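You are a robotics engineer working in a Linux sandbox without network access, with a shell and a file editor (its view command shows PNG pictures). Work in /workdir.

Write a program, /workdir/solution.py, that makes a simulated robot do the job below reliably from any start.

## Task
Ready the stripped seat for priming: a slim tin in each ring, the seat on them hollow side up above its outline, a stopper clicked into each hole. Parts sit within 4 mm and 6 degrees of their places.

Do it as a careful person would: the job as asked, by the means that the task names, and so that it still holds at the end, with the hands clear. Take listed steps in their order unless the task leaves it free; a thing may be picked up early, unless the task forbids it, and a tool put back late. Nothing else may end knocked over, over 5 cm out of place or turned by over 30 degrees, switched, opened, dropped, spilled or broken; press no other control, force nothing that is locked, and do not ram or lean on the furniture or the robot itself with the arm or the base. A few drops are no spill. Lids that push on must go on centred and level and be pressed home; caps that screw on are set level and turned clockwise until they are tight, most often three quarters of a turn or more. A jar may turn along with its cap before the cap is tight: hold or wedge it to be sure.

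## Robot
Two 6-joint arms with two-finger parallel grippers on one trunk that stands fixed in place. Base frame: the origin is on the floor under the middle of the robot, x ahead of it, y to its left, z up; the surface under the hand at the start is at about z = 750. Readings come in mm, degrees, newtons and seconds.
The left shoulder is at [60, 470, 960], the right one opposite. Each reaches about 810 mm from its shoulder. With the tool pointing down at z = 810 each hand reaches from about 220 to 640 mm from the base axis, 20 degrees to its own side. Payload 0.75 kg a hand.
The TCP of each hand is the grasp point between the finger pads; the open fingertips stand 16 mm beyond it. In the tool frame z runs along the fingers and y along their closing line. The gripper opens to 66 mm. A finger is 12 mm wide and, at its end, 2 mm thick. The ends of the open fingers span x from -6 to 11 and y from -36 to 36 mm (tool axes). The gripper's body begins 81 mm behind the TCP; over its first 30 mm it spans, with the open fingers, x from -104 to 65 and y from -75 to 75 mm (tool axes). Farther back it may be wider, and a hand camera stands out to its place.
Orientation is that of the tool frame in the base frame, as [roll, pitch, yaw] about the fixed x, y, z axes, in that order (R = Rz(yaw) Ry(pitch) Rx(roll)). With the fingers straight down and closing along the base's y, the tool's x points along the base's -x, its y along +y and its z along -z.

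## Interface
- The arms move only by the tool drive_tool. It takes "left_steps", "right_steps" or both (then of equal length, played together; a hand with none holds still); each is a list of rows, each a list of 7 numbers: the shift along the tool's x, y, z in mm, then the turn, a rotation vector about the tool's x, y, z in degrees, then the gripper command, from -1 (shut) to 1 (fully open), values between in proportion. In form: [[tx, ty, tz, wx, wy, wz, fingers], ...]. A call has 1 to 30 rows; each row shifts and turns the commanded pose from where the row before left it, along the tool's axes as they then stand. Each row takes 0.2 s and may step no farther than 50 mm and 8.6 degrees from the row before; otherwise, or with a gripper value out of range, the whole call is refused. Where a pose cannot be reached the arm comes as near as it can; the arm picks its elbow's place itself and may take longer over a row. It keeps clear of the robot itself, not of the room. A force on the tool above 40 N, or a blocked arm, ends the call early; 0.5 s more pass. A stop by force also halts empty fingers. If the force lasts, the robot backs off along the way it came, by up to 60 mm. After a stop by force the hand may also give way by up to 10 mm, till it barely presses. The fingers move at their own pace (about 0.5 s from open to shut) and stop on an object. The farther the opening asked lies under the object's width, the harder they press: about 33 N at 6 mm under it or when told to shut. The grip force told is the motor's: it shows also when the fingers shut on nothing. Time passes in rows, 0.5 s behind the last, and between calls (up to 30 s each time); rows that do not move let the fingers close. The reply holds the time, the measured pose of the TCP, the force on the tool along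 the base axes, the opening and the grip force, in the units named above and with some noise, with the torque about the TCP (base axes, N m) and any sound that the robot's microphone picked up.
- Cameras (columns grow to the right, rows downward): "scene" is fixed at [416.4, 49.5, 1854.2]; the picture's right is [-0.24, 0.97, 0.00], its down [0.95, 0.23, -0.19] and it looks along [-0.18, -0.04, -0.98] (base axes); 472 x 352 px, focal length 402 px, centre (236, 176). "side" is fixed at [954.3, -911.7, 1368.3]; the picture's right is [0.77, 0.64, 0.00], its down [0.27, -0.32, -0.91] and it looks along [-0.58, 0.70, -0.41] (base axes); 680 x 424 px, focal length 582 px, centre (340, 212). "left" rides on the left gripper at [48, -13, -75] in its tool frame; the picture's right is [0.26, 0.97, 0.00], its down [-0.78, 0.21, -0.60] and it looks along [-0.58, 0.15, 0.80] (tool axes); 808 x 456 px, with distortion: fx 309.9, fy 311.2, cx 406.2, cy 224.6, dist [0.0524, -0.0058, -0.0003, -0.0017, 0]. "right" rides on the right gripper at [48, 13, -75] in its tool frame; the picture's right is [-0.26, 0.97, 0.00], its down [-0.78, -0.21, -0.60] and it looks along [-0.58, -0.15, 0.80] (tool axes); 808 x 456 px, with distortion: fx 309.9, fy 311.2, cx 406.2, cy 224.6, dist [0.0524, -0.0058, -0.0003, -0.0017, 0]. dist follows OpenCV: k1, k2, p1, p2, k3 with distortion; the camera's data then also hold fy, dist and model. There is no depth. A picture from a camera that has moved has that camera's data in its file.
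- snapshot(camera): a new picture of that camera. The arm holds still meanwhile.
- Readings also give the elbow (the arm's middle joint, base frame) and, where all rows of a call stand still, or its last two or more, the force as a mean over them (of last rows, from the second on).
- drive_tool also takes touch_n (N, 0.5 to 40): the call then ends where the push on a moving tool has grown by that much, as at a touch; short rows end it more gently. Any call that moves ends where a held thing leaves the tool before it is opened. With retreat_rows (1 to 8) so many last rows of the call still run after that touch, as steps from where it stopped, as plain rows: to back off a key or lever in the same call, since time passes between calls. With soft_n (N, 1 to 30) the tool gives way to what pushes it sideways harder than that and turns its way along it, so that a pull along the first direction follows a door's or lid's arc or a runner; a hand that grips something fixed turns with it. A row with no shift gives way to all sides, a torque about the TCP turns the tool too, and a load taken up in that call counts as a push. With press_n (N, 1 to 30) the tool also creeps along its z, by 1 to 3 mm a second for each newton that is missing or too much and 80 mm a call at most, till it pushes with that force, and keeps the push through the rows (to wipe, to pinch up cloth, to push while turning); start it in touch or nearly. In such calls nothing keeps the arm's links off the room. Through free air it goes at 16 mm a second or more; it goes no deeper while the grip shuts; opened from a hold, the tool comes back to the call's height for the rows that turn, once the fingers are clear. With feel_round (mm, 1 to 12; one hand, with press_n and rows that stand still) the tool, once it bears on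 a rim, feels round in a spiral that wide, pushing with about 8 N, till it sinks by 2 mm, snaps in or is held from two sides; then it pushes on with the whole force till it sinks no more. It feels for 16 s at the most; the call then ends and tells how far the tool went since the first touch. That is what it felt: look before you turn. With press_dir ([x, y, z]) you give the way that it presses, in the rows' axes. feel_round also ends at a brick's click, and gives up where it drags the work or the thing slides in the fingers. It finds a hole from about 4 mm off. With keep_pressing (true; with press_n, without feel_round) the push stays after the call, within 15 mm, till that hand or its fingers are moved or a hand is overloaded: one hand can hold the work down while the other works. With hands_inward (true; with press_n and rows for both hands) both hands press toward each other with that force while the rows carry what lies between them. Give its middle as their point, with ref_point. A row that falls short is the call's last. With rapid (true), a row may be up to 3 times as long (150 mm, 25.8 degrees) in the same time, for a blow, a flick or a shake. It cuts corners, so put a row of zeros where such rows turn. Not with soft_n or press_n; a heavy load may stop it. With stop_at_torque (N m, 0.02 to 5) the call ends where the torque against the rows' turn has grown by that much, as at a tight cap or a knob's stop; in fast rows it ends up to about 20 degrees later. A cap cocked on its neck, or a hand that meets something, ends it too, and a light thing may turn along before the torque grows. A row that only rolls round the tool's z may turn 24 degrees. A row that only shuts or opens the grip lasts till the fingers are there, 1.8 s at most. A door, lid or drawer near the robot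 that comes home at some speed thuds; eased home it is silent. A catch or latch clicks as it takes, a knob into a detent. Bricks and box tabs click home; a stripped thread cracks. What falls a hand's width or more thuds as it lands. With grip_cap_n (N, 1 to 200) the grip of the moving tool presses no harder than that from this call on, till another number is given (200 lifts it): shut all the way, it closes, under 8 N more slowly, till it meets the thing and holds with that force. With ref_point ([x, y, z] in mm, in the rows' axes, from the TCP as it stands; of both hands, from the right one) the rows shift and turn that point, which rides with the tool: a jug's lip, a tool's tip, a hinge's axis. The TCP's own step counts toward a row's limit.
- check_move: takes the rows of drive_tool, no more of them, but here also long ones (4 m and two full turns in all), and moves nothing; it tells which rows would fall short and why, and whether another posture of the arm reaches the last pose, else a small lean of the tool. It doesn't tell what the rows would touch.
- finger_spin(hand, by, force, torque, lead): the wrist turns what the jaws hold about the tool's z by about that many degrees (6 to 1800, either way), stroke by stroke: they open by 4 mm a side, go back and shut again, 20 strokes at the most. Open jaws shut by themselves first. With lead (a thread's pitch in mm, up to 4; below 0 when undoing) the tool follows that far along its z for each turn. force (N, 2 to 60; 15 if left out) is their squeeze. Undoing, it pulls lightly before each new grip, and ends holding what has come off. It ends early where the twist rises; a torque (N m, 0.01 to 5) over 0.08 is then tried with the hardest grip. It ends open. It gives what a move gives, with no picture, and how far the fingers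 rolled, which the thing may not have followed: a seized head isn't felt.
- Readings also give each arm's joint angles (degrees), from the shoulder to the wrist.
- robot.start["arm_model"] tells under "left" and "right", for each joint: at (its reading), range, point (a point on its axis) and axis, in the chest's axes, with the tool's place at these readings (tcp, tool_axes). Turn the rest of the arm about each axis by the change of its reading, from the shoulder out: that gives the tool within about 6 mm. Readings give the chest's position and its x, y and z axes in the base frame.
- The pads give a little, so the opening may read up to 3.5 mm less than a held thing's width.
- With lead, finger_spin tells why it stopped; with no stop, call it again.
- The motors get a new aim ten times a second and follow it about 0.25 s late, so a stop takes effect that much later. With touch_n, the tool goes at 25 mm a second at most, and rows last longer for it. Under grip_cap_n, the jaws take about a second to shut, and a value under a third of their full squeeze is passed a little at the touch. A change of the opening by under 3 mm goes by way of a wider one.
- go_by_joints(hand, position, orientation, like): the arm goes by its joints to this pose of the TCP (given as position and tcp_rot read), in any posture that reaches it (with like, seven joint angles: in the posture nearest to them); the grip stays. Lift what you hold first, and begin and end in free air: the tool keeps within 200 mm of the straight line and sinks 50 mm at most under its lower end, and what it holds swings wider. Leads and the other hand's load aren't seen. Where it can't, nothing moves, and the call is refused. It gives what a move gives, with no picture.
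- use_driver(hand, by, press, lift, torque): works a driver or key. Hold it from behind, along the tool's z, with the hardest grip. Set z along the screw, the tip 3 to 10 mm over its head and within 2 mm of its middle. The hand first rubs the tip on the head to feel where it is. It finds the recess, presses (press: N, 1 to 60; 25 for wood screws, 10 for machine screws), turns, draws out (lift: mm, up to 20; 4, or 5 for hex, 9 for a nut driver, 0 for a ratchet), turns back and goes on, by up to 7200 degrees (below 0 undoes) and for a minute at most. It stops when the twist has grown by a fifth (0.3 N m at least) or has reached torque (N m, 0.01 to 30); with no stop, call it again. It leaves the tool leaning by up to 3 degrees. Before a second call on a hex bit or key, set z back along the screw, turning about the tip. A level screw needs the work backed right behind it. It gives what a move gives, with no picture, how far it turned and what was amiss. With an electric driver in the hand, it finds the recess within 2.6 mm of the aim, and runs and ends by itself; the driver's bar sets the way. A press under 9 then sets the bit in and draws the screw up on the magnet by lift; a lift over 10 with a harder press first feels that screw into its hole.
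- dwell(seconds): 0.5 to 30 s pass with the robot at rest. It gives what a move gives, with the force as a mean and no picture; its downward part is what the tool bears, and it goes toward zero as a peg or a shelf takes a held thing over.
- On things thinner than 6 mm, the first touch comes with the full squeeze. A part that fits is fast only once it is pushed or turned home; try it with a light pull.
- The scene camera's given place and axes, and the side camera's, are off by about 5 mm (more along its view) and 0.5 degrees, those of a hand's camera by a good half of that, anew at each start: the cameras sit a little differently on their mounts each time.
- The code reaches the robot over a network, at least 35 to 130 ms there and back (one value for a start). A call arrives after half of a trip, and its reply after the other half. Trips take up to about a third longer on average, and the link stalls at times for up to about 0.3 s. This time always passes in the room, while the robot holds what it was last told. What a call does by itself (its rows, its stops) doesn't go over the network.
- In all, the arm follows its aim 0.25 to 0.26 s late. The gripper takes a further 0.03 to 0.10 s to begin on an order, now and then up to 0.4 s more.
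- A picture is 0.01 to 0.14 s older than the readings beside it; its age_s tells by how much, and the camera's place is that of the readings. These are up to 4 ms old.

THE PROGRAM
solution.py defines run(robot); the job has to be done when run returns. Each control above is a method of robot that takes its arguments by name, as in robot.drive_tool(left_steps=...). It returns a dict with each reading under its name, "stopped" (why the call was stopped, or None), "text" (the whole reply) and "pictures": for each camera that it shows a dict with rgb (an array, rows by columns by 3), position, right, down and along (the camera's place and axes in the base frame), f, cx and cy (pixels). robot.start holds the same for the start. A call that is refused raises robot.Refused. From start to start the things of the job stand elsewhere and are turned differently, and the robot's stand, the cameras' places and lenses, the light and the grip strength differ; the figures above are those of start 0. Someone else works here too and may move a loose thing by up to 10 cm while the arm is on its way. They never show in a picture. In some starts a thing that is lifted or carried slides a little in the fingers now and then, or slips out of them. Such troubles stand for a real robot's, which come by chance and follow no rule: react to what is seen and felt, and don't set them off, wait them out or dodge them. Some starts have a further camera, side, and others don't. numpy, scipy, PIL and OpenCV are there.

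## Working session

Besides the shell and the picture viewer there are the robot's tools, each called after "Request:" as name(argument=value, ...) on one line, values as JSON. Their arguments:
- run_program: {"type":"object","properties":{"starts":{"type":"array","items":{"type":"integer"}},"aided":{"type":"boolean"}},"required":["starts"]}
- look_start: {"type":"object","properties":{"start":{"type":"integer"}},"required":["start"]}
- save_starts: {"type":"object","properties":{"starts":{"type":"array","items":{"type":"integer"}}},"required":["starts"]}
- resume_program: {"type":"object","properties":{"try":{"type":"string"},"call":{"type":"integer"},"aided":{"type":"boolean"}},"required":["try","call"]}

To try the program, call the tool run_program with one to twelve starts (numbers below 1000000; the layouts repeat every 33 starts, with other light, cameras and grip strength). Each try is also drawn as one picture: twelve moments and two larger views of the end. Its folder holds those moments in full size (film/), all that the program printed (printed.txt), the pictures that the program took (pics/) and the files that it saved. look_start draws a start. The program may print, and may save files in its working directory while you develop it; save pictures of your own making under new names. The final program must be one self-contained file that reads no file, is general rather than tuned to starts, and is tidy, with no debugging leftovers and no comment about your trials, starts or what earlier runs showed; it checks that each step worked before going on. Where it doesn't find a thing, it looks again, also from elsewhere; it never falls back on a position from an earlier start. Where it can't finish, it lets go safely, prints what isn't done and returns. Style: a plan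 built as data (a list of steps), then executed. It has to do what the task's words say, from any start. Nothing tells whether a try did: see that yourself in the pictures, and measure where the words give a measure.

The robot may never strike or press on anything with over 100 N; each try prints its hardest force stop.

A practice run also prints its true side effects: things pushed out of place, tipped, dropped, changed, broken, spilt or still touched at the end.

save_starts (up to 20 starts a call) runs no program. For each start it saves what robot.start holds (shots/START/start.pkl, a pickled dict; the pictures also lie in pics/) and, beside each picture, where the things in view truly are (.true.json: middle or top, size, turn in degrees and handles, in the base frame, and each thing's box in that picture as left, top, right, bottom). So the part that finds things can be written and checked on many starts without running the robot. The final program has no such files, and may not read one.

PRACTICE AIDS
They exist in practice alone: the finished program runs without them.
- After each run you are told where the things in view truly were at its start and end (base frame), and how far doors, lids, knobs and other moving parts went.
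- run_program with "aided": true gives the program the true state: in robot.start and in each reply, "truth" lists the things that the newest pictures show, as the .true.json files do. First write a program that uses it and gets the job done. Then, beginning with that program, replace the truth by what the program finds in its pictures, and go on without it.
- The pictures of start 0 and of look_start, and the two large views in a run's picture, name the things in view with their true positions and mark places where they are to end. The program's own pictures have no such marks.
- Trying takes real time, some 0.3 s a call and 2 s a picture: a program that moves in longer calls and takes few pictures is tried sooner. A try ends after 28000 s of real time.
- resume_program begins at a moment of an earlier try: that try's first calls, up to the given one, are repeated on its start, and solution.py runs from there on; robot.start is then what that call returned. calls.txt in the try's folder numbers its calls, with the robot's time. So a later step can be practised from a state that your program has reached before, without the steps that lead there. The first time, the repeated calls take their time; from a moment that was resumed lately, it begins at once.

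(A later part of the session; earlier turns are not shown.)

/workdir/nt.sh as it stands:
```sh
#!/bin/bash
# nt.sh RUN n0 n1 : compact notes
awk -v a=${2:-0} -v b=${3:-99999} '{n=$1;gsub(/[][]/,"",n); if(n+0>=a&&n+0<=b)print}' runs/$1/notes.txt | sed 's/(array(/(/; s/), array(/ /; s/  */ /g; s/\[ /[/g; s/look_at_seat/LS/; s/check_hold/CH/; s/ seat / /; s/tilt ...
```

```bash
cd /workdir; cat src/h_job.py
```

```text
# ---------------------------------------------------------------- looking and handling

AT_REST = spread([3, 3, 0.2], [0.15, 0.15, 1.5])     # how unsure a known seat's pose is when it lies flat
ASIDE = np.array([15.0, -365.0, 0.0])       # where things that are in the way go
MIDWAY = np.array([-75.0, -110.0, 0.0])      # where both hands reach
RELAY = np.array([0.0, -70.0, TIN_HEIGHT + SEAT_FLOOR])     # in the seat, over the tins, where both hands reach
SEARCH = [(0, 0), (0, 0), (1.5, 0), (-1.5, 0), (0, 0), (0, 1.3), (0, -1.3), (2.7, 0), (-2.7, 0), (0, 0)]     # offsets tried at a hole
ASKEW = spread([4, 4, 3], [2, 2, 2])


def in_ring(tin, ring):
    return norm((tin.foot - ring)[:2]) < 4.5 and tin.foot[2] < 3 and tin.tilt < 3.5


class Job:
    """The robot, what it knows of the room, and the moves that the steps are made of."""

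    def __init__(self, robot):
        self.body = Body(robot)
        self.arms = self.body.arms
        self.room = self.seat = self.scene = None
        self.known = False      # the parts have been found since anything last went wrong
        self.surveys = self.misses = 0      # searches for the parts: all, and those since the last that found every one
        self.set_tins = {}      # number of the ring: its tin
        self.pushed = {}        # number of the hole: the stopper that snapped into it
        self.seat_ready = self.seat_measured = False
        self.barred = False     # the seat on the tins hides a stopper, or keeps the hands from it
        self.trims = 0
        self.holds = {}         # each arm's pose in the seat's frame, when it pinches the rim
        self.unbound = {}       # what each arm knew of its joints before that

    def other(self, arm):
        return self.arms[arm is self.arms[0]]

    def holds_fast(self, number):
        """Whether the last sound from a hole was a snap, rather than the pop of a stopper that came loose."""
        holes = apply(SEAT_PLACE, HOLES)
        return [sound for sound, hands in self.body.sounds if cdist(holes, hands).min(1).argmin() == number][-1:] == ["snap"]

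    @property
    def clicked(self):
        return {number: stopper for number, stopper in self.pushed.items() if self.holds_fast(number)}

    def loose(self, kind):
        placed = [*self.set_tins.values(), *self.clicked.values()]
        return [thing for thing in self.room.things if thing.kind == kind and thing not in placed]

    def seat_on_tins(self):
        return self.seat.foot[2] > TIN_HEIGHT - 10

    def seat_astray(self):
        """Whether the seat is propped up on something, or lies on the board over a ring."""
        over_ring = saddle_distance(apply(inv(self.seat.T), RINGS)).min() < RING_RADIUS + 2
        return self.seat.tilt > 5 or over_ring and not self.seat_on_tins()

    def seat_is(self, T):
        """Notes the seat's pose; stoppers that are in it go along."""
        for stopper in (t for t in self.room.things if t.kind == "stopper" and t.foot[2] > self.seat.foot[2] + 1):
            if saddle_distance(apply(inv(self.seat.T), [stopper.foot]))[0] < 0:
                stopper.T = T @ inv(self.seat.T) @ stopper.T
        self.seat.T = T

    # -- getting about

    def go(self, arm, q):
        path = route(arm, q, self.room, bulk(self.other(arm)))
        if path is None:
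            raise Trouble(f"the {arm.name} arm has no clear way")
        expect(not self.body.follow({arm: path}), f"the {arm.name} arm was stopped on its way")

    def travel(self, arm, T):
        self.go(arm, arm.path([T])[0])

    def park(self, *arms):
        for arm in arms:
            if arm.adrift or abs(arm.q - arm.parked).max() > 0.1:
                self.go(arm, arm.parked)
                arm.rejoin()

    def slide(self, arm, *goals, **options):
        expect(not arm.line(*goals, **options), f"the {arm.name} hand was stopped")

    def near(self, arm, T, way, distances):
        """Nears the pose T from one side, in stages: joints that keep going one way come to rest most exactly."""
        for distance in distances:
            self.slide(arm, shifted(T, distance * way), stride=5)

    # -- looking

    def snap(self, arm):
        """A picture in which the other arm counts as hiding what is behind it."""
        picture, other = arm.snap(), bulk(self.other(arm))
        picture.hidden |= picture.silhouette([box(b[:3] - b[3], b[:3] + b[3]) for b in other if b[3] > 5]
                                             + [apply(self.other(arm).tool, part) for part in finger_bodies(self.other(arm).opening)], 4)
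        return picture

    def covers(self, arm, but=None):
        return [t.hull() for t in self.room.things if t is not but] + ([apply(arm.tool, arm.held.hull())] if arm.held else [])

    def look(self, arm):
        picture = self.snap(arm)
        picture.located = arm.locate(picture, self.covers(arm)) is not None
        return picture

    def look_at_seat(self, arm, unsure=AT_REST):
        """Takes a picture and, if the seat shows in it, notes where that is as this arm reckons places."""
        picture = self.snap(arm)
        start, unsure = (self.seat.T, ASKEW) if self.seat_astray() else (levelled(self.seat.T), unsure)
        covers = [t.hull() for t in self.room.things if t.kind == "stopper" or t.foot[2] > start[2, 3] - 50 and t.kind == "tin"]
        covers += [apply(arm.tool, arm.held.hull())] if arm.held else []
        picture.fit = (arm.locate(picture, covers, self.seat.at(start), unsure)
                       or arm.locate(picture, covers, self.seat.at(start), 9 * unsure))
        if picture.fit:
            self.seat_is(nudged(start, picture.fit.x[6:]))
        return picture

    def view(self, arm, points, distance, **wishes):
        """Takes the hand's camera to where it sees the points."""
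        self.park(self.other(arm), *[arm] * arm.adrift)
        _, T = plan_view(arm, np.array(points, float, ndmin=2), distance, self.room, **wishes)
        expect(T is not None, f"the {arm.name} hand gets no view of its work")
        self.travel(arm, T)
        if arm.grip < 1:
            arm.open_to(66)

    def overview(self):
        """A picture from the scene camera with the arms out of the way, placed by the board."""
        self.park(*self.arms)
        picture = self.body.snap("scene")
        picture.T = self.scene
        return picture

    def inspect(self, arm, thing):
        """Looks closely at a tin or stopper, and notes how it stands or lies."""
        self.view(arm, thing.middle, 150 + 2.5 * thing.radius, lean=12 * (thing.kind == "tin"))
        picture = self.look(arm)
        around = 35 + 2 * thing.radius
        found = find_things(picture, thing.kind, self.room, thing.middle[:2] - around, thing.middle[:2] + around,
                            self.room.ground(thing.middle))
        found = [t for t in found if norm(t.middle - thing.middle) < 12 + thing.radius]
        expect(found, f"a {thing.kind} is not where it was")
        thing.T = found[0].T

    def confirm(self, thing):
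        """Whether a tin or stopper is really there; one that was seen but faintly, or lying, is looked at closely."""
        if thing.share > 0.85 and thing.tilt < 45:
            return True
        with contextlib.suppress(Trouble):
            self.inspect(self.arms[int(thing.middle[1] < 0)], thing)
            return True
        return False

    def check_hold(self, arm, picture):
        """Checks that the tin or stopper is between the fingers, and measures how it sits there."""
        expect(abs(arm.opening + 1.3 - 2 * arm.held.radius) < 3.5, f"the {arm.held.kind} is not in the hand")
        seen = fit_held(picture, arm.mount, arm.held, arm.opening, -arm.tool[2, :3])
        if seen.share > 0.45:
            arm.held.T = seen.T
        arm.held.share = seen.share

    # -- tins and stoppers

    def take(self, arms, things, use):
        """Takes up one of the things, in the way that is best for its use. Returns the arm, or None if there is no way."""
        for _ in range(3):
            _, way = plan_taking(arms, things, self.room, use)
            if way is None:
                return None
            arm, thing, _ = way
            self.inspect(arm, thing)
            _, way = plan_taking([arm], [thing], self.room, use)
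            if way:
                break
        expect(way, f"the {thing.kind} cannot be taken as it lies")
        grasp, approach = inv(thing.T) @ way[2], APPROACH[thing.kind]
        arm.open_to(opening_for(thing))
        self.travel(arm, backed(way[2], approach))
        for part in (0.7, 0.55):
            seen = fit_thing(self.look(arm), thing, spread([2.5, 2.5, 1.2], [1.5, 1.5, 3 * (thing.tilt > 45) + 0.1]))
            expect(seen.share > 0.42, f"the {thing.kind} is not where it was")
            thing.T, G = seen.T, seen.T @ grasp
            self.slide(arm, backed(G, part * approach))
        arm.settle(backed(G, 0.53 * approach), 3.2)
        self.near(arm, G, -approach * G[:3, 2], (0.36, 0.17, 0))
        expect(arm.miss(G, PAD) < 9 and arm.settle(G, 2.5, PAD) < 5, f"the fingers do not get round the {thing.kind}")
        arm.open_to(0)
        self.room.things.remove(thing)
        thing.T = centred(thing, inv(arm.tool) @ thing.T)
        arm.held = thing
        self.slide(arm, shifted(G, 40 * Z), stride=10)
        self.check_hold(arm, self.snap(arm))
        return arm

    def release(self, arm, wider=0.0):
        """Opens the hand before it eases off, so as not to pull, and draws it back. Returns the thing, as it is thought to rest."""
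        thing, arm.held = arm.held, None
        thing.T = arm.tool @ thing.T
        self.room.things.append(thing)
        arm.open_to(opening_for(thing) + wider)
        self.body.relax([arm])
        arm.line(backed(arm.tool, APPROACH[thing.kind]), stride=10)
        return thing

    def put(self, arm, goals, rim=0.0):
        """Sets the held thing down in one of the goal poses, into a rim of the given height, and lets go."""
        _, T = plan_setting(arm, arm.held, goals, self.room)
        expect(T is not None, f"the {arm.held.kind} cannot be set down as it is held")
        goal = T @ arm.held.T
        self.travel(arm, shifted(T, 40 * Z))
        for tries_left in (3, 2, 1, 0):
            for heights in ((24, 16), (10, 4)):
                self.check_hold(arm, self.look_at_seat(arm) if goal[2, 3] > TIN_HEIGHT else self.look(arm))
                T = goal @ inv(arm.held.T)
                self.near(arm, shifted(T, rim * Z), Z, heights)
            arm.settle(shifted(T, (rim + 4) * Z), 2.0, arm.held.foot)
            self.slide(arm, shifted(T, -2.5 * Z), stride=3, free=False)
            if apply(arm.tool, arm.held.foot)[2] < goal[2, 3] + max(rim / 2, 4) or not tries_left:
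                break
            self.slide(arm, shifted(T, 40 * Z), stride=6, free=False)
        thing = self.release(arm)
        thing.T = goal
        return thing

    def put_away(self, arm):
        """Sets the held thing down on a free spot near by: upright if the hand can, else as it hangs."""
        thing = arm.held.at(arm.tool @ arm.held.T)
        spots = free_spots(self.room, thing, thing.middle, 60)
        if thing.kind == "stopper" and self.seat_on_tins():
            spots.append(RELAY)
        for goals in [upright_at(spot) for spot in spots] + [as_it_is_at(thing, spot) for spot in spots]:
            if plan_setting(arm, arm.held, goals, self.room)[1] is not None:
                self.put(arm, goals)
                return

    def move(self, arms, things, goals, rim=0.0):
        """Moves one of the things to one of the goal poses and looks at it there. Returns it, or None if there is no way."""
        arm = self.take(arms, things, setting(goals))
        if arm is None:
            return None
        thing = self.put(arm, goals, rim)
        self.inspect(arm, thing)
        return thing

    def stand(self, things, spots):
        """Stands one of the things on the first of the spots that will do. Returns it, or None if there is no way."""
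        for spot in spots:
            thing = self.move(self.arms, things, upright_at(spot))
            if thing:
                return thing
        return None

    def turn_round(self, things, spots):
        """Lays a lying thing down anew, so that a hand can then stand it on one of the spots. Returns whether it did."""
        use = setting([T for spot in spots for T in upright_at(spot)])
        for thing in (t for t in things if t.tilt > 45):
            rest = self.room.but([thing])
            for x in (0, 65, -65):
                levels = {y: rest.ground(np.array([x, y, 200 * (thing.kind == "stopper")])) for y in (-340, -260, -180, -95, -20, 60)}
                goals = [T for y, level in levels.items() for T in as_it_is_at(thing, np.array([x, y, level]))
                         if roomy(rest, thing.at(T), level) and plan_taking(self.arms, [thing.at(T)], rest, use)[0] < 5]
                if goals and self.move(self.arms, [thing], goals):
                    return True
        return any(self.pick_out(t) for t in things if t.tilt > 45 and t.kind == "stopper")

    def pick_out(self, stopper):
        """Takes a stopper that lies hemmed in, and lays it in the clear. Returns whether there was a way."""
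        way = plan_picking_out(self.arms, stopper, self.room)
        if way is None:
            return False
        arm, opening, start, end = way
        seen_at = stopper.middle
        self.inspect(arm, stopper)
        start = shifted(start, (stopper.middle - seen_at) * [1, 1, 0])
        arm.open_to(opening)
        self.travel(arm, hover(start))
        self.look(arm)
        self.near(arm, start, Z, (30, 22, 14, 7, 0))
        arm.settle(start, 2, PAD)
        self.known = False
        arm.open_to(0)
        if arm.opening > 6:
            arm.line(shifted(start, 16 * Z), shifted(end, 16 * Z), end, stride=8)
        arm.open_to(opening)
        self.slide(arm, shifted(arm.tool, 25 * Z), hover(arm.tool), stride=10)
        return True

    def make_room(self, things):
        """Moves away the nearest of what crowds the things. Returns whether anything was moved."""
        fixed = [*things, *self.clicked.values()] + [self.seat, *self.set_tins.values()] * bool(self.seat_on_tins())
        crowded = np.vstack([thing.hull() for thing in things])
        gaps = {other: other.distance(crowded).min() for other in self.room.things if other not in fixed}
        away = max((ASIDE - 110 * Y, ASIDE + 90 * Y), key=lambda spot: cdist([spot], crowded).min())
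        for other in sorted(gaps, key=gaps.get):
            if other is self.seat and gaps[other] < 45:
                self.pull_seat_clear()
                return True
            if other is not self.seat and gaps[other] < 5 * other.radius and self.stand([other], free_spots(self.room, other, away, 100)):
                self.set_tins = {number: tin for number, tin in self.set_tins.items() if tin is not other}
                return True
        return False

    # -- the seat

    def pinch(self, arm, grip):
        """Brings the open fingers astride the seat's rim, and notes their pose in the seat's frame."""
        arm.open_to(PINCH_OPENING)
        self.travel(arm, lookout(arm, self.seat.T @ grip, self.seat, self.room, bulk(self.other(arm))))
        expect(self.look_at_seat(arm).fit, "the seat is not where it was")
        T = self.seat.T @ grip
        self.travel(arm, hover(T))
        self.near(arm, T, Z, (30, 22, 14, 7, 0))
        arm.settle(T, 1.8, PAD)
        self.holds[arm], self.unbound[arm] = inv(self.seat.T) @ arm.tool, arm.middle

    def shut_on_rim(self, arms):
        self.seat_measured = False
        self.body.open_to(arms, 0)
        expect(all(1.5 < arm.opening < 7 for arm in arms), "the seat's rim is not between the fingers")

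    def lower_seat(self, arms):
        """The hands that still pinch a lifted seat set it down: on the tins if its weight is over them, else where it came from."""
        carried = arms[0].tool @ inv(self.holds[arms[0]])
        over_tins = apply(carried, SEAT_WEIGHT_AT)[1] < RINGS[1, 1] + 5
        rest = levelled(carried) if over_tins else self.seat.T
        drop = carried[2, 3] - rest[2, 3]
        if drop > 5:
            with contextlib.suppress(Trouble):
                self.carry(arms, [carried, shifted(rest, drop * Z)], 12, free=False)
            with contextlib.suppress(Trouble):
                self.carry(arms, [arms[0].tool @ inv(self.holds[arms[0]]), rest], 5, free=False, touch_n=14)

    def leave_seat(self, arms):
        for arm in arms:
            arm.middle = self.unbound[arm]
        self.body.relax(arms)
        self.body.open_to(arms, PINCH_OPENING)
        for arm in arms:
            arm.line(shifted(arm.tool, 25 * Z), hover(arm.tool), stride=12)

    def drag_seat(self, goal):
        """One hand slides and turns the seat on the board, as far toward the goal as one pinch allows."""
        arm, grip, way = plan_drag(self.arms, self.room, self.seat, goal)
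        self.park(self.other(arm))
        self.pinch(arm, grip)
        self.shut_on_rim([arm])
        self.slide(arm, *[shifted(S @ grip, Z) for S in way], stride=15, twist=5, free=False)
        self.seat_is(arm.tool @ inv(grip))
        self.leave_seat([arm])

    def pull_seat_clear(self):
        """Draws the seat back along the board, off the rings and whatever else it lies on or against."""
        self.view(self.arms[0], self.seat.hull(), 340, lean=12)
        self.look_at_seat(self.arms[0], 4 * AT_REST)
        y = np.clip(apply(self.seat.T, SEAT_WEIGHT_AT)[1] + 80, 215, 300)
        self.known = False
        self.drag_seat(cleared(-20, y, yaw_of(self.seat.T), self.room, self.seat))

    def eased(self, arms):
        """The holds on the seat, set as far apart as the hands are, so that these do not strain against each other."""
        one, two = arms[0], arms[-1]
        span = (self.holds[one] - self.holds[two])[:3, 3]
        slack = (norm((one.tool - two.tool)[:3, 3]) - norm(span)) / 2 * unit(span)
        return {one: shifted(self.holds[one], slack), two: shifted(self.holds[two], -slack)}

    def carry(self, arms, stops, stride, **options):
        """Leads the seat, held by these hands, through poses."""
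        poses = [stops[0]]
        for S in stops[1:]:
            poses += between(poses[-1], S, stride, 4)
        paths = {arm: arm.path([S @ hold for S in poses[1:]]) for arm, hold in self.eased(arms).items()}
        expect(not self.body.follow(paths, **options), "the seat was stopped or lost on its way")

    def grip_seat(self, beside=None):
        """Both hands pinch the seat, so that they can hold it both over the tins and where it lies, or else at the pose beside."""
        self.measure_seat()
        _, grips = plan_carry(self.arms, self.room, self.seat, [self.seat.T if beside is None else beside])[0]
        self.seat_ready = grips is not None
        expect(grips, "the hands cannot both reach the seat")
        for arm, grip in zip(self.arms, grips):
            self.pinch(arm, grip)
        self.shut_on_rim(self.arms)

    def centre_seat(self, height, **options):
        """Corrects both hands until the seat is over its place, so high above the tins."""
        goal = shifted(SEAT_PLACE, height * Z)
        for _ in range(6):
            misses = [(arm.tool - goal @ hold)[:2, 3] for arm, hold in self.eased(self.arms).items()]
            if norm(np.mean(misses, 0)) < 0.8 and max(map(norm, misses)) < 3:
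                break
            self.carry(self.arms, [goal, goal], 5, **options)

    def set_seat_down(self):
        """Both hands ease the seat into its place on the tins and let go; then it is measured."""
        self.centre_seat(0, force=SEAT_SHARE / 2 * Z)
        self.seat_is(SEAT_PLACE)
        self.leave_seat(self.arms)
        self.measure_seat()

    def measure_seat(self):
        """Has each hand look at the seat and the board together, and notes the weighted mean."""
        start, seen = levelled(self.seat.T), []
        for arm in self.arms[::-1]:
            self.view(arm, np.vstack([self.seat.hull(), saddle(0, 0, 40)[0] + OUTLINE]), 400, lean=24)
            fit = self.look_at_seat(arm, 2 * AT_REST).fit
            if fit:
                seen.append((np.linalg.inv(fit.cov[6:, 6:] + spread(0.3, 0.1)), gap(self.seat.T, start)))
        expect(seen, "the seat is not where it was")
        self.seat_is(nudged(start, np.linalg.solve(sum(weight for weight, _ in seen), sum(weight @ d for weight, d in seen))))
        self.seat_measured = True

    def seat_error(self):
        """How far the seat is from its place, in millimetres and degrees."""
        d = gap(self.seat.T, SEAT_PLACE)
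        return norm(d[:3]), np.degrees(norm(d[3:]))

    def hold_seat_down(self, arm, T):
        arm.open_to(0)
        self.travel(arm, hover(T))
        self.look_at_seat(arm)
        self.near(arm, T, Z, (22, 13, 6))
        self.slide(arm, shifted(T, -1.5 * Z), stride=2, free=False, force=-HOLD_DOWN * Z)

    def stop_holding(self, arm):
        self.body.relax([arm])
        arm.line(shifted(arm.tool, 12 * Z), hover(arm.tool), stride=5, free=False)

    def push_in(self, arm, number, spin):
        """Guides the held stopper's stem from well above into its hole and pushes until it snaps. Returns whether it did."""
        for ahead, aside in SEARCH:
            self.check_hold(arm, self.look_at_seat(arm, AT_REST / 4))
            home, foot = apply(self.seat.T, HOLES[number] - STEM * Z), arm.held.foot
            T = pose(home, spin) @ inv(arm.held.T)
            T = shifted(T, ahead * unit(cross(T[:3, 1], Z)) + aside * T[:3, 1])
            self.near(arm, shifted(T, STEM * Z), Z, (22, 15, 9, 3))
            arm.settle(shifted(T, (STEM + 3) * Z), 1.8, foot)
            before = apply(arm.tool, foot) - home
            self.slide(arm, shifted(T, -Z), stride=2, free=False)
            dev("push", ahead, aside, before, apply(arm.tool, foot) - home, self.holds_fast(number))
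            for force in (5, 10, 16):
                if self.holds_fast(number) or force > 5 and apply(arm.tool, foot)[2] - home[2] > STEM - 1.7:
                    break
                self.body.follow({arm: arm.path([shifted(T, -Z)])}, -force * Z, free=False)
                dev("  force", force, apply(arm.tool, foot) - home, self.holds_fast(number))
            if self.holds_fast(number):
                return True
            self.body.relax([arm])
            self.slide(arm, shifted(arm.tool, 5 * Z), shifted(T, 40 * Z), stride=7, free=False)
        return False
```

```bash
cd /workdir; wc -l runs/025_start4/notes.txt; ./nt.sh 025_start4 | grep -v "^\[[0-9]*\] *\(LS\|CH\)" | tail -70
```

```text
295 runs/025_start4/notes.txt
[726] tin [-0.1 -163.9 46.4] | err [-1.1 0.1 0.4] tilt 0
[726] tin [-1.5 -28.2 46.4] tilt 1 | err [-0.5 -0.2 0.4] tilt 0
[726] st [19.8 248.6 9.9] tilt 90 | err [0.8 -1.4 -0.1] tilt 92
[726] == no st is in the way clock 1450.20 [0. 0. 0. 0. 0. 0. 1.2 0.6] [-0.1 0.1 -0.3 -0.1 0.2 -0.1 1.1 0.6]
[744] == the parts are found clock 1494.60 [-0.1 -0.3 -0. -0.1 -0. -0. 1.3 0.3] [0. 0. 0. 0. 0. 0. 1.1 0.6]
[760] inspect left st [17. 248.9 10.7] tilt 90 | err [-0. -1.1 0.7] tilt 92
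[764] inspect right tin [-0.3 -163.9 46.6] | err [-1.3 0.1 0.6] tilt 0
[766] inspect right tin [-1.7 -28. 46.6] tilt 1 | err [-0.7 0. 0.6] tilt 0
[766] [-30.1 295. 8. ] yaw -46.8 | err [0.9 -0. 0. ] yaw -47.0
[766] st [56.4 295.1 15. ] tilt 1 | err [1.4 -0.9 -1. ] tilt 0
[766] st [-24.2 379.5 17.1] | err [0.8 -0.5 1.1] tilt 0
[766] tin [-0.3 -163.9 46.6] | err [-1.3 0.1 0.6] tilt 0
[766] tin [-1.7 -28. 46.6] tilt 1 | err [-0.7 0. 0.6] tilt 0
[766] st [17. 248.9 10.7] tilt 90 | err [-0. -1.1 0.7] tilt 92
[766] == no st is in the way clock 1544.90 [0. 0. 0. 0. 0. 0. 1.3 0.6] [0.1 0.2 -0.3 -0.1 -0. 0.1 1.2 0.6]
[785] == the parts are found clock 1588.30 [-0. -0.4 0.1 0.1 0. -0.1 1.2 0.5] [0. 0. 0. 0. 0. 0. 1.2 0.6]
[801] inspect left st [17. 252.1 9.9] tilt 90 | err [-0. -1.9 -0.1] tilt 92
[805] inspect right tin [-0. -163.9 46.3] | err [-1. 0.1 0.3] tilt 0
[807] inspect right tin [-1.4 -28.1 46.4] tilt 1 | err [-0.4 -0.1 0.4] tilt 0
[807] [-29.3 294.6 8. ] yaw -46.3 | err [0.7 -0.4 0. ] yaw -46.0
[807] st [57.2 295.6 15. ] tilt 1 | err [2.2 -1.4 -1. ] tilt 0
[807] st [-24.2 379.2 17.1] | err [0.8 -0.8 1.1] tilt 0
[807] tin [-0. -163.9 46.3] | err [-1. 0.1 0.3] tilt 0
[807] tin [-1.4 -28.1 46.4] tilt 1 | err [-0.4 -0.1 0.4] tilt 0
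[807] st [17. 252.1 9.9] tilt 90 | err [-0. -1.9 -0.1] tilt 92
[807] == no st is in the way clock 1653.00 [0. 0. 0. 0. 0. 0. 1.1 0.5] [0. 0.2 -0.1 -0.1 0.2 0.1 1. 0.6]
[825] == the parts are found clock 1697.50 [-0.1 -0.1 -0.2 0. 0.1 -0.1 1.2 0.4] [0. 0. 0. 0. 0. 0. 1. 0.6]
[841] inspect left st [20.2 253.6 10.3] tilt 90 | err [1.2 -1.4 0.3] tilt 92
[845] inspect right tin [-0.2 -163.9 46.4] | err [-1.2 0.1 0.4] tilt 0
[847] inspect right tin [-1.7 -28.1 46.6] tilt 1 | err [-0.7 -0.1 0.6] tilt 0
[847] [-27.9 294.9 8. ] yaw -45.7 | err [1.1 -0.1 0. ] yaw -46.0
[847] st [58.5 296.7 15. ] tilt 1 | err [2.5 -1.3 -1. ] tilt 0
[847] st [-23.6 379.5 17.1] | err [1.4 -1.5 1.1] tilt 0
[847] tin [-0.2 -163.9 46.4] | err [-1.2 0.1 0.4] tilt 0
[847] tin [-1.7 -28.1 46.6] tilt 1 | err [-0.7 -0.1 0.6] tilt 0
[847] st [20.2 253.6 10.3] tilt 90 | err [1.2 -1.4 0.3] tilt 92
[847] == no st is in the way clock 1746.10 [0. 0. 0. 0. 0. 0. 1.1 0.6] [-0. 0.1 -0. -0.1 -0. 0.1 1. 0.5]
[865] == the parts are found clock 1789.10 [0. -0.1 -0.3 0. 0.1 0. 1.2 0.5] [0. 0. 0. 0. 0. 0. 1. 0.5]
[881] inspect left st [18.1 252.7 9.8] tilt 90 | err [0.1 -1.3 -0.2] tilt 92
[885] inspect right tin [0. -163.9 46.1] tilt 1 | err [-1. 0.1 0.1] tilt 0
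[887] inspect right tin [-1.7 -28. 46.7] tilt 1 | err [-0.7 -0. 0.7] tilt 0
[887] [-29.2 295.3 8. ] yaw -46.0 | err [0.8 0.3 0. ] yaw -46.0
[887] st [57.2 296.7 15. ] tilt 1 | err [2.2 -0.3 -1. ] tilt 0
[887] st [-24.5 379.9 17.1] | err [1.5 -1.1 1.1] tilt 0
[887] tin [0. -163.9 46.1] tilt 1 | err [-1. 0.1 0.1] tilt 0
[887] tin [-1.7 -28. 46.7] tilt 1 | err [-0.7 -0. 0.7] tilt 0
[887] st [18.1 252.7 9.8] tilt 90 | err [0.1 -1.3 -0.2] tilt 92
[887] == no st is in the way clock 1840.70 [0. 0. 0. 0. 0. 0. 1.1 0.6] [-0. 0.1 -0. 0. 0.2 -0. 1. 0.5]
[906] == the parts are found clock 1885.10 [0. -0.3 -0.1 -0. 0. -0.1 1.2 0.4] [0. 0. 0. 0. 0. 0. 1. 0.5]
[922] inspect left st [18.1 251.4 9.8] tilt 90 | err [0.1 -1.6 -0.2] tilt 92
[926] inspect right tin [-0.1 -163.9 46.4] tilt 1 | err [-1.1 0.1 0.4] tilt 0
[928] inspect right tin [-1.7 -28.4 46.7] tilt 1 | err [-0.7 -0.4 0.7] tilt 0
[928] [-29. 294.3 8. ] yaw -46.0 | err [1. -0.7 0. ] yaw -46.0
[928] st [57.5 295.7 15. ] tilt 1 | err [1.5 -1.3 -1. ] tilt 0
[928] st [-24.3 378.9 17.1] | err [0.7 -1.1 1.1] tilt 0
[928] tin [-0.1 -163.9 46.4] tilt 1 | err [-1.1 0.1 0.4] tilt 0
[928] tin [-1.7 -28.4 46.7] tilt 1 | err [-0.7 -0.4 0.7] tilt 0
[928] st [18.1 251.4 9.8] tilt 90 | err [0.1 -1.6 -0.2] tilt 92
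[928] == no st is in the way clock 1949.90 [0. 0. 0. 0. 0. 0. 1.2 0.6] [-0.2 -0. 0. 0.1 0.2 0. 0.9 0.5]
[947] == the parts are found clock 1995.30 [-0.1 -0.4 0.1 0.1 -0.1 0. 1.1 0.5] [0. 0. 0. 0. 0. 0. 1. 0.5]
[963] inspect left st [21.6 251.1 10. ] tilt 90 | err [0.6 -0.9 0. ] tilt 92
[967] inspect right tin [0. -163.9 46.4] tilt 1 | err [-1. 0.1 0.4] tilt 0
[969] inspect right tin [-1.1 -27.9 46. ] | err [-0.1 0.1 0. ] tilt 0
[969] [-26.8 293. 8. ] yaw -45.3 | err [1.2 -1. 0. ] yaw -45.0
[969] st [59.6 295.5 15. ] tilt 1 | err [1.6 -1.5 -1. ] tilt 0
[969] st [-23.2 377.7 17.1] | err [0.8 -1.3 1.1] tilt 0
[969] tin [-1.1 -27.9 46. ] | err [-0.1 0.1 0. ] tilt 0
[969] tin [0. -163.9 46.4] tilt 1 | err [-1. 0.1 0.4] tilt 0
[969] st [21.6 251.1 10. ] tilt 90 | err [0.6 -0.9 0. ] tilt 92
[971] PRINT Not done: no st is in the way; the lies within reach of both hands; the seat lies on the tins; the seat lies above its outline; a st is clicked into the nose 
```

```bash
cd /workdir; cat src/g_plans.py
```

```text
# ---------------------------------------------------------------- choosing postures and ways

PAD = np.array([3.0, 0.0, 7.0])      # the middle of the fingertips' pads, in the tool's frame
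TIPS = np.array([[8.2, 0.0, 15.5], [-1.0, 0.0, 15.5]])
SEAT_PLACE = pose(OUTLINE + TIN_HEIGHT * Z)
CARRY_HEIGHT = TIN_HEIGHT + 24
PINCH_OPENING = 22.0
SEAT_SHARE, HOLD_DOWN = 3.0, 10.0      # newtons that each hand bears of the seat, and that one presses it down with


def tight(clearance, least, ample):
    return np.inf if clearance < least else (max(ample - clearance, 0) / (ample - least)) ** 2


def awkward(arm, T, room, opening, skip=(), other=None):
    """The cost of having the tool at T: strain of the posture and nearness to things."""
    q = arm.joints(T)
    cost = arm.strain(q)
    if cost < np.inf:
        cost += tight(room.clearance(moved(T, finger_balls(opening)), skip, floor=False), 1.5, 9)
    if cost < np.inf:
        links = arm_balls(arm, q, T)
        cost += tight(room.clearance(links), 5, 22) + (0 if other is None else tight(apart(links, other), 18, 50))
    return cost


def total(costs):
    """Sums lazily, giving up at the first cost that is infinite."""
    whole = 0.0
    for cost in costs:
        whole += cost
        if whole == np.inf:
            break
    return whole


def cheapest(options, more):
    """The best of the options (cost, item) when more(item) is added to each cost."""
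    best = np.inf, None
    for cost, item in sorted(options, key=lambda option: option[0]):
        if cost < best[0]:
            best = min(best, (cost + more(item), item), key=lambda option: option[0])
    return best


def backed(T, distance):
    return T @ pose([0, 0, -distance])


def ways_out(arm, q):
    """Postures that a way to or from q may lead through: higher, backed off, or drawn toward the shoulder."""
    T = arm.place(q)
    home = -about(Z, arm.heading(T[:3, 3])) @ X
    found = [(0, q)]
    for up, back, inward in ((45, 0, 0), (20, 70, 0), (100, 0, 0), (50, 130, 0), (60, 0, 120), (170, 0, 0), (140, 0, 200), (240, 0, 0)):
        options = [(0.1 * k, arm.joints(shifted(backed(T, back), up * Z + (inward + d) * home)))
                   for k, d in enumerate((0, 25, 50, 90, 140, -40, -90))]
        cost, via = cheapest(options, arm.strain)
        if cost < np.inf:
            found.append((up + back + inward / 2, via))
    return found


def route(arm, goal, room, other):
    """A path of joint readings to the goal that keeps the arm and its load clear of things and of the other arm."""
    def clearance(q):
        some = bulk(arm, q)
        return min(room.clearance(some), apart(some, other) - 12)

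    def free(path, margin, growth):
        """Near the way's ends less than the margin will do."""
        return all(q is not None and clearance(q) > min(margin, *(c - 3 + growth * norm(arm.place(q)[:3, 3] - p) for p, c in ends))
                   for q in path)

    def straight(a, b, stride):
        return [] if a is b else [arm.joints(T) for T in between(arm.place(a), arm.place(b), stride)]

    start = arm.q
    ends = [(arm.place(q)[:3, 3], clearance(q)) for q in (start, goal)]
    if free(arm.sweep(start, goal, 15, 4), 30, 0.25):
        return arm.sweep(start, goal)
    for margin in (30, 16, 6):
        firsts, lasts = ([way for way in ways_out(arm, q) if free(straight(q, way[1], 12), margin, 0)] for q in (start, goal))
        for (_, a), (_, b) in sorted(itertools.product(firsts, lasts), key=lambda pair: pair[0][0] + pair[1][0]):
            if free(arm.sweep(a, b, 15, 4), margin, margin / 120):
                return straight(start, a, 20) + arm.sweep(a, b) + straight(b, goal, 20)
    return None


def sideways(arm, T):
    """A small cost for a hand that is not turned the way its arm reaches."""
    ahead = about(Z, arm.heading(T[:3, 3])) @ X
    return angle(cross(T[:3, 1], Z), ahead) / 150


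def plan_view(arm, points, distance, room, lean=0, yaw=0):
    """The cost and a pose for a free view of the points, leaning and turned from the arm's way about as asked."""
    target, options = (points.min(0) + points.max(0)) / 2, []
    for more_yaw, its_lean in itertools.product(range(-90, 91, 15), (-12, 0, 12, 24, 36, 48)):
        R = tool_down(arm.heading(target) + more_yaw, its_lean)
        T = pose(target - R @ (distance * unit([-0.22, 0, 1]) + arm.mount[:3, 3]), R)
        missed = 1 - arm.lens.shows(apply(inv(T @ arm.mount), points)).mean()
        options.append((arm.strain(arm.joints(T)) + abs(more_yaw - yaw) / 120 + abs(its_lean - lean) / 30 + 8 * missed, T))

    def hindrance(T):
        sight = np.linspace(target, apply(T, arm.mount[:3, 3]), 16)
        hiding = sum(t.distance(sight).min() < 12 and t.distance(sight[:1])[0] > 12 for t in room.things if t.kind == "tin")
        hiding += sum(t.distance(sight).min() < 12 and target[2] < t.foot[2] - 60 for t in room.things if t.kind == "seat")
        return awkward(arm, T, room, 66) + tight(room.clearance(moved(T, finger_balls(66))), 12, 30) + 4 * hiding

    return cheapest(options, hindrance)


# -- tins and stoppers

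APPROACH = {"tin": 75.0, "stopper": 45.0}
LEANS = [way * lean for lean in (12, 24, 34, 41, 46, 50, 62, 76, 90, 104, 118, 130) for way in (1, -1)] + [0]


def opening_for(thing):
    return 66.0 if thing.kind == "tin" else 28.0


def upright_at(foot):
    return [pose(foot, about(Z, spin)) for spin in range(0, 360, 15)]


def as_it_is_at(thing, spot):
    """The poses in which a thing, tilted as it is, rests on the spot."""
    middle = spot + (thing.middle[2] - thing.hull()[:, 2].min()) * Z
    return [pose(middle, about(Z, spin)) @ pose(-thing.middle) @ thing.T for spin in range(0, 360, 45)]


def centred(thing, T):
    """The pose in the tool's frame that a tin or stopper near the pose T takes when the fingers shut on it."""
    axis = T[:3, 2]
    middle = apply(T, thing.height / 2 * Z) * [1, 0, 1]
    return pose(middle, turn(cross(axis, unit(axis * [1, 0, 1]))) @ T[:3, :3]) @ pose(-thing.height / 2 * Z)


def grasps(thing, lean):
    """Tool poses that hold a tin or stopper across its axis, with the fingers leaning so far from that axis."""
    up, floor = thing.T[2, :3], thing.hull()[:, 2].min()
    tips = np.vstack([TIPS + side * (opening_for(thing) / 2 + 2) * Y for side in (1, -1)])
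    level = np.degrees(np.arctan2(up[1], up[0]))
    for spin in range(0, 360, 15) if thing.tilt < 45 else level + np.array([0, 11, -11, 180, 191, 169]):
        R = tool_down(spin, lean)
        height = 64.0 if thing.kind == "tin" else 8.5 - ((TIPS - PAD) @ R.T)[:, 2].min()
        G = thing.T @ pose(height * Z - R @ PAD, R)
        if G[2, 2] < -0.58:
            yield shifted(G, max(floor + 1.5 - apply(G, tips)[:, 2].min(), 0) * Z)


def station_cost(arm, T, thing, room, other=None):
    """The cost of taking up or setting down a thing with the tool at T; the room is without that thing."""
    opening, lifted = opening_for(thing), shifted(T, 40 * Z)
    return total(awkward(arm, P, room, opening, other=other) / 2 for P in (T, backed(T, APPROACH[thing.kind]), lifted))


def posture_costs(arm, poses):
    return [(arm.strain(arm.joints(T)) + sideways(arm, T) + 4 * abs(T[2, 1]), T) for T in poses]


def plan_setting(arm, held, goals, room):
    """The cost and the tool's pose for setting down the held thing in one of the goal poses."""
    def rest(T):
        hull = apply(T, held.hull())
        nearest = min([t.distance(hull).min() for t in room.things if t.kind != "seat"], default=np.inf)
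        return station_cost(arm, T, held, room) + tight(nearest, 4, 25)

    return cheapest(posture_costs(arm, [T for T in (goal @ inv(held.T) for goal in goals) if T[2, 2] < -0.55]), rest)


def setting(goals):
    """The use of a thing that is to be set down in one of the goal poses."""
    return lambda arm, held, room: plan_setting(arm, held, goals, room)[0]


def plan_taking(arms, things, room, use):
    """The cost, and the arm, thing and tool pose, for taking up one of the things; use(arm, held, room) is the cost after that."""
    options = []
    for arm, thing, lean in ((arm, thing, lean) for arm in arms for thing in things for lean in LEANS):
        rest = room.but([thing])
        cost, G = cheapest(posture_costs(arm, grasps(thing, lean)), lambda T: station_cost(arm, T, thing, rest))
        options.append((cost + abs(lean) / 80 + 0.4 * (lean < 0), (arm, thing, G)))
    return cheapest(options, lambda way: use(way[0], way[1].at(inv(way[2]) @ way[1].T), room.but([way[1]])))


def free_spots(room, thing, near, apart_from_seat):
    """A few flat places with room for the thing, as close to the point near as may be."""
    others, spots, around = room.but([thing]).things, [], circle(0 * Z, thing.radius + 12, 16, "any").points
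    for spot in (np.array([x, y, 0.0]) for x in range(-90, 91, 15) for y in range(-500, 0, 15)):
        heights = {room.ground(point) for point in spot + around}
        if len(heights) == 1 and max(heights) <= 0 and saddle_distance(spot[None] - OUTLINE)[0] > apart_from_seat:
            spot[2] = max(heights)
            gaps = [t.distance(spot[None] + 10 * Z)[0] - 25 * (t.kind == "tin") for t in others]
            gaps += [norm(spot - ring) - RING_RADIUS + 10 for ring in RINGS]
            spots.append((3 * tight(min(gaps) - thing.radius, 22, 50) + norm(spot - near) / 100, spot))
    chosen = []
    for cost, spot in sorted(spots, key=lambda option: option[0]):
        if cost < np.inf and all(norm(spot - other) > 50 for other in chosen):
            chosen.append(spot)
    return chosen[:3]


def roomy(room, thing, level):
    """Whether a lying thing would be on flat ground at that level, clear of the rings and of other things."""
    hull = thing.hull()
    gaps = [t.distance(hull).min() for t in room.things if t.kind != "seat" or level < t.foot[2] + 1]
    gaps.append(thing.distance(RINGS + thing.radius * Z).min() - RING_RADIUS)
    return {room.ground(point) for point in hull + 10 * unit((hull - thing.middle) * [1, 1, 0]) + 3 * Z} == {level} and min(gaps) > 10


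def plan_picking_out(arms, stopper, room):
    """An arm, its opening and two poses for pinching a hemmed-in stopper anyhow and laying it in the clear; or None."""
    def grasp_cost(T):
        return plan_taking(arms, [stopper.at(T)], rest, lambda *_: 0.0)[0]

    def way_cost(arm, opening, G, shift):
        poses = between(shifted(G, 16 * Z), shifted(G, shift + 16 * Z), 15) + [shifted(G, shift)]
        return total(awkward(arm, T, rest, opening) / len(poses) for T in poses)

    rest, level = room.but([stopper]), room.ground(stopper.middle)
    if grasp_cost(stopper.T) < 2:
        return None
    holds = []
    for arm, askew, lean in itertools.product(arms, range(0, 360, 30), (0, 12, 24, 36, 46, -12, -24, -36)):
        R = tool_down(np.degrees(np.arctan2(*stopper.T[1::-1, 2])) + askew, lean)
        G = pose([*(stopper.middle - R @ PAD)[:2], level + 2 - (TIPS @ R.T)[:, 2].min()], R)
        opening = 23 + 15 * abs(np.sin(np.radians(askew)))
        cost = total(awkward(arm, T, rest, opening) for T in (G, hover(G)))
        holds.append((cost + abs(lean) / 60 + (askew % 90 > 0) / 2, (arm, opening, G)))
    for far, heading in itertools.product((40, 70, 100), range(0, 360, 45)):
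        shift = far * about(Z, heading) @ X
        if roomy(rest, stopper.at(shifted(stopper.T, shift)), level):
            _, hold = cheapest(holds, lambda hold: way_cost(*hold, shift))
            if hold and grasp_cost(shifted(stopper.T, shift)) < 2:
                return *hold, shifted(hold[2], shift)
    return None


def presses(arm, hole, room):
    """Poses of the shut fingertips on the seat's floor that keep it from tipping under a push at the hole."""
    options = []
    x = -15 * np.sign(hole[0]) * (abs(hole[0]) > 30)
    for y, lean, yaw in ((y, lean, yaw) for y in (-160, -120, -80, -40, -8) for lean in (0, 16, 30, 42, 50) for yaw in range(-60, 61, 20)):
        point = np.array([x, y, TIN_HEIGHT + SEAT_FLOOR])
        R = tool_down(arm.heading(point) + yaw, lean)
        T = pose(point - min(TIPS @ R.T, key=lambda tip: tip[2]), R)
        cost = total(awkward(arm, P, room, 0) / 2 for P in (shifted(T, 8 * Z), hover(T)))
        if cost < np.inf:
            room_taken = np.vstack([bulk(arm, arm.joints(P), 0) for P in (T, hover(T))])
            options.append((cost + lean / 80 + abs(yaw) / 150, (T, room_taken)))
    return options


def plan_insertion(arm, held, hole, room, holders):
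    """The cost and the tool's poses for pushing the held stopper into the hole, and for the other hand on the seat."""
    def holder_for(T):
        ends = np.vstack([bulk(arm, arm.joints(P), 30) for P in (T, shifted(T, 40 * Z), backed(T, APPROACH["stopper"]))])
        return cheapest(holders, lambda holder: 1.5 * tight(apart(ends, holder[1]), 21, 50))

    def rest(T):
        cost = station_cost(arm, T, held, room)
        return cost if cost == np.inf else cost + holder_for(T)[0]

    cost, T = cheapest(posture_costs(arm, [goal @ inv(held.T) for goal in upright_at(hole - STEM * Z)]), rest)
    end_on = held.T[0, 2] > 0.1      # the camera would see the stopper from its top, and not the hole under it
    return (cost + 0.8 * end_on, T, holder_for(T)[1][0]) if cost < np.inf else (cost, None, None)


# -- the seat

def hover(T, height=25.0, back=35.0):
    return shifted(T, height * Z) @ pose([0, 0, -back])


def lookout(arm, T, seat, room, other):
    """A pose above the pinch T, as near to it as may be, from which the hand's camera sees enough of the seat."""
    hidden = arm.lens.silhouette(finger_bodies(PINCH_OPENING), 4, inv(arm.mount))
    inward = unit((apply(seat.T, SEAT_WEIGHT_AT) - T[:3, 3]) * [1, 1, 0])
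    options = []
    for height, back, shift in itertools.product((25, 70), (35, 80, 125), (0, 35, 70)):
        P = shifted(hover(T, height, back), shift * inward)
        camera = inv(seat.T) @ P @ arm.mount
        seen = arm.lens.shows(apply(inv(camera), seat_edges(camera[:3, 3]).points), hidden).sum()
        options.append((norm(gap(P, T)[:3]) / 100 + max(170 - seen, 0) / 30, P))
    _, P = cheapest(options, lambda P: awkward(arm, P, room, PINCH_OPENING, other=other))
    return hover(T) if P is None else P


def pinches(count=48):
    """Ways to pinch the seat's rim: the place on the rim, the lean, and the tool's pose in the seat's frame."""
    for point, tangent, _ in zip(*saddle(-SEAT_WALL / 2, 0, count)):
        for way, lean in ((w, lean) for w in (tangent, -tangent) for lean in (0, 18, 32, 42, 50)):
            R = tool_down(np.degrees(np.arctan2(way[1], way[0])), lean)
            p = point - R @ PAD
            p[2] = SEAT_FLOOR + 1.2 - (TIPS @ R.T)[:, 2].min()
            yield point, lean, pose(p, R)


def seat_at(x, y, yaw):
    """The seat's pose on the board with its weight at x, y."""
    return pose([x, y, 0], about(Z, yaw)) @ pose(-SEAT_WEIGHT_AT)


def yaw_of(T):
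    return float(np.degrees(np.arctan2(T[1, 0], T[0, 0])))


def levelled(T):
    """The seat's pose lying flat on the board or on the tins, whichever is nearer."""
    return pose([*T[:2, 3], TIN_HEIGHT * (T[2, 3] > TIN_HEIGHT / 2)], about(Z, yaw_of(T)))


def cleared(x, y, yaw, room, seat):
    """The seat's pose near x, y, pushed toward the robot and toward the rear until it touches nothing."""
    x = min(x, x + 117 - seat.at(seat_at(x, y, yaw)).hull()[:, 0].max())
    things = [t.hull() for t in room.things if t.kind == "tin" or t.kind == "stopper" and room.ground(t.middle) <= 0]
    while things and saddle_distance(apply(inv(seat_at(x, y, yaw)), np.vstack(things))).min() < 14:
        y += 3
    return seat_at(x, y, yaw)


def pinch_costs(arm, room, seat, S, lift, some):
    """Those of the pinches (cost, place, pose) that serve with the seat at S and lifted from there, with their costs."""
    low, high = (room.but([seat], [seat.at(T)]) for T in (S, shifted(S, lift * Z)))
    kept = []
    for cost, point, G in some:
        checks = [(shifted(S @ G, lift * Z), high), (S @ G, low), (hover(S @ G), low)]
        cost += total(awkward(arm, T, r, PINCH_OPENING, r.things[-1:]) for T, r in checks)
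        if cost < np.inf:
            kept.append((cost, point, G))
    return kept


def pair_up(arms, options, stops):
    """The cost and the best two pinches that have the seat's weight between them and keep the hands apart."""
    pairs = []
    for (cost_a, a, A), (cost_b, b, B) in ((a, b) for a in options[0] for b in options[1]):
        off = norm(cross(unit(b - a), SEAT_WEIGHT_AT - a))
        if off < 22 and norm(b - a) > 160:
            pairs.append((cost_a + cost_b + (off / 10) ** 2, (A, B)))

    def crowding(pair):
        ends = [[S @ G for G in pair] for S in stops]
        ends += [[hover(T) for T in end] for end in ends]
        return total(tight(apart(*(arm_balls(arm, arm.joints(T), T) for arm, T in zip(arms, end))), 25, 70) for end in ends)

    return cheapest(sorted(pairs, key=lambda pair: pair[0])[:150], crowding)


def plan_carry(arms, room, seat, starts):
    """For each pose that the seat may start from, the cost of carrying it onto the tins, and the pinches."""
    every = [(lean / 60, point, G) for point, lean, G in pinches()]
    at_place = [pinch_costs(arm, room, seat, SEAT_PLACE, CARRY_HEIGHT - TIN_HEIGHT, every) for arm in arms]
    plans = []
    for S in starts:
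        options = [pinch_costs(arm, room, seat, S, CARRY_HEIGHT - S[2, 3], some) for arm, some in zip(arms, at_place)]
        plans.append(pair_up(arms, options, [S, SEAT_PLACE]))
    return plans


def way_over_tins(holds, start):
    """The seat's poses from above the start to above its place, coming into line with the tins as early as the hands' reach allows."""
    up, over = shifted(start, CARRY_HEIGHT * Z), shifted(SEAT_PLACE, (CARRY_HEIGHT - TIN_HEIGHT) * Z)
    for turned, ahead in ((0.9, 0.2), (0.9, 0.35), (0.8, 0.45), (0.6, 0.4)):
        S = nudged(up, gap(over, up) * [turned, ahead, 0, 0, 0, turned])
        if all(arm.strain(arm.joints(S @ hold)) < 1.2 for arm, hold in holds.items()):
            return [up, S, over]
    return [up, over]


def plan_pick_up_place(arms, room, seat):
    """Where on the board the seat should lie for both hands to take it up."""
    starts = [shifted(cleared(x, 90, yaw, room, seat), more * Y)
              for x, yaw in ((-15, -10), (-45, -25), (-25, -45), (-50, -45), (-50, -65), (-50, -85)) for more in (0, 30)]
    costs = [cost + abs(yaw_of(S)) / 60 for S, (cost, _) in zip(starts, plan_carry(arms, room, seat, starts))]
    if min(costs) == np.inf:
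        raise Trouble("the hands cannot both reach the seat")
    return starts[int(np.argmin(costs))], min(costs)


def plan_drag(arms, room, seat, goal):
    """A hand, a pinch and the seat's poses for sliding it as far toward the goal as one pinch allows."""
    start, end = apply(seat.T, SEAT_WEIGHT_AT), apply(goal, SEAT_WEIGHT_AT)
    short = (yaw_of(goal) - yaw_of(seat.T) + 180) % 360 - 180
    best = np.inf, None
    for turning in (short, short - 360 * np.sign(short)) if abs(short) > 130 else (short,):
        count = int(max(2, norm(end - start) / 25, abs(turning) / 10))
        way = [seat.T] + [cleared(*(start + (end - start) * t ** (1 + abs(turning) / 120))[:2], yaw_of(seat.T) + turning * t, room, seat)
                          for t in np.linspace(0, 1, count + 1)[1:-1]] + [goal]
        rooms = [room.but([seat], [seat.at(S)]) for S in way]
        for arm, (point, lean, G) in ((arm, pinch) for arm in arms for pinch in pinches(24)):
            costs = [awkward(arm, hover(seat.T @ G), room, PINCH_OPENING)]
            for S, r in zip(way, rooms):
                if costs[-1] < np.inf:
                    costs.append(awkward(arm, S @ G, r, PINCH_OPENING, r.things[-1:]))
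            costs = [cost for cost in costs if cost < np.inf]
            done = len(costs) - 2
            if done > 0:
                cost = (max(costs) + norm(point - SEAT_WEIGHT_AT) / 60 + apply(seat.T, point)[2] / 10 + lean / 40 + abs(turning) / 100
                        + (done < count) * (5 + 5 * (1 - done / count)))
                best = min(best, (cost, (arm, G, way[1:done + 1])), key=lambda option: option[0])
    if best[1] is None:
        raise Trouble("no hand can slide the seat")
    return best[1]
```

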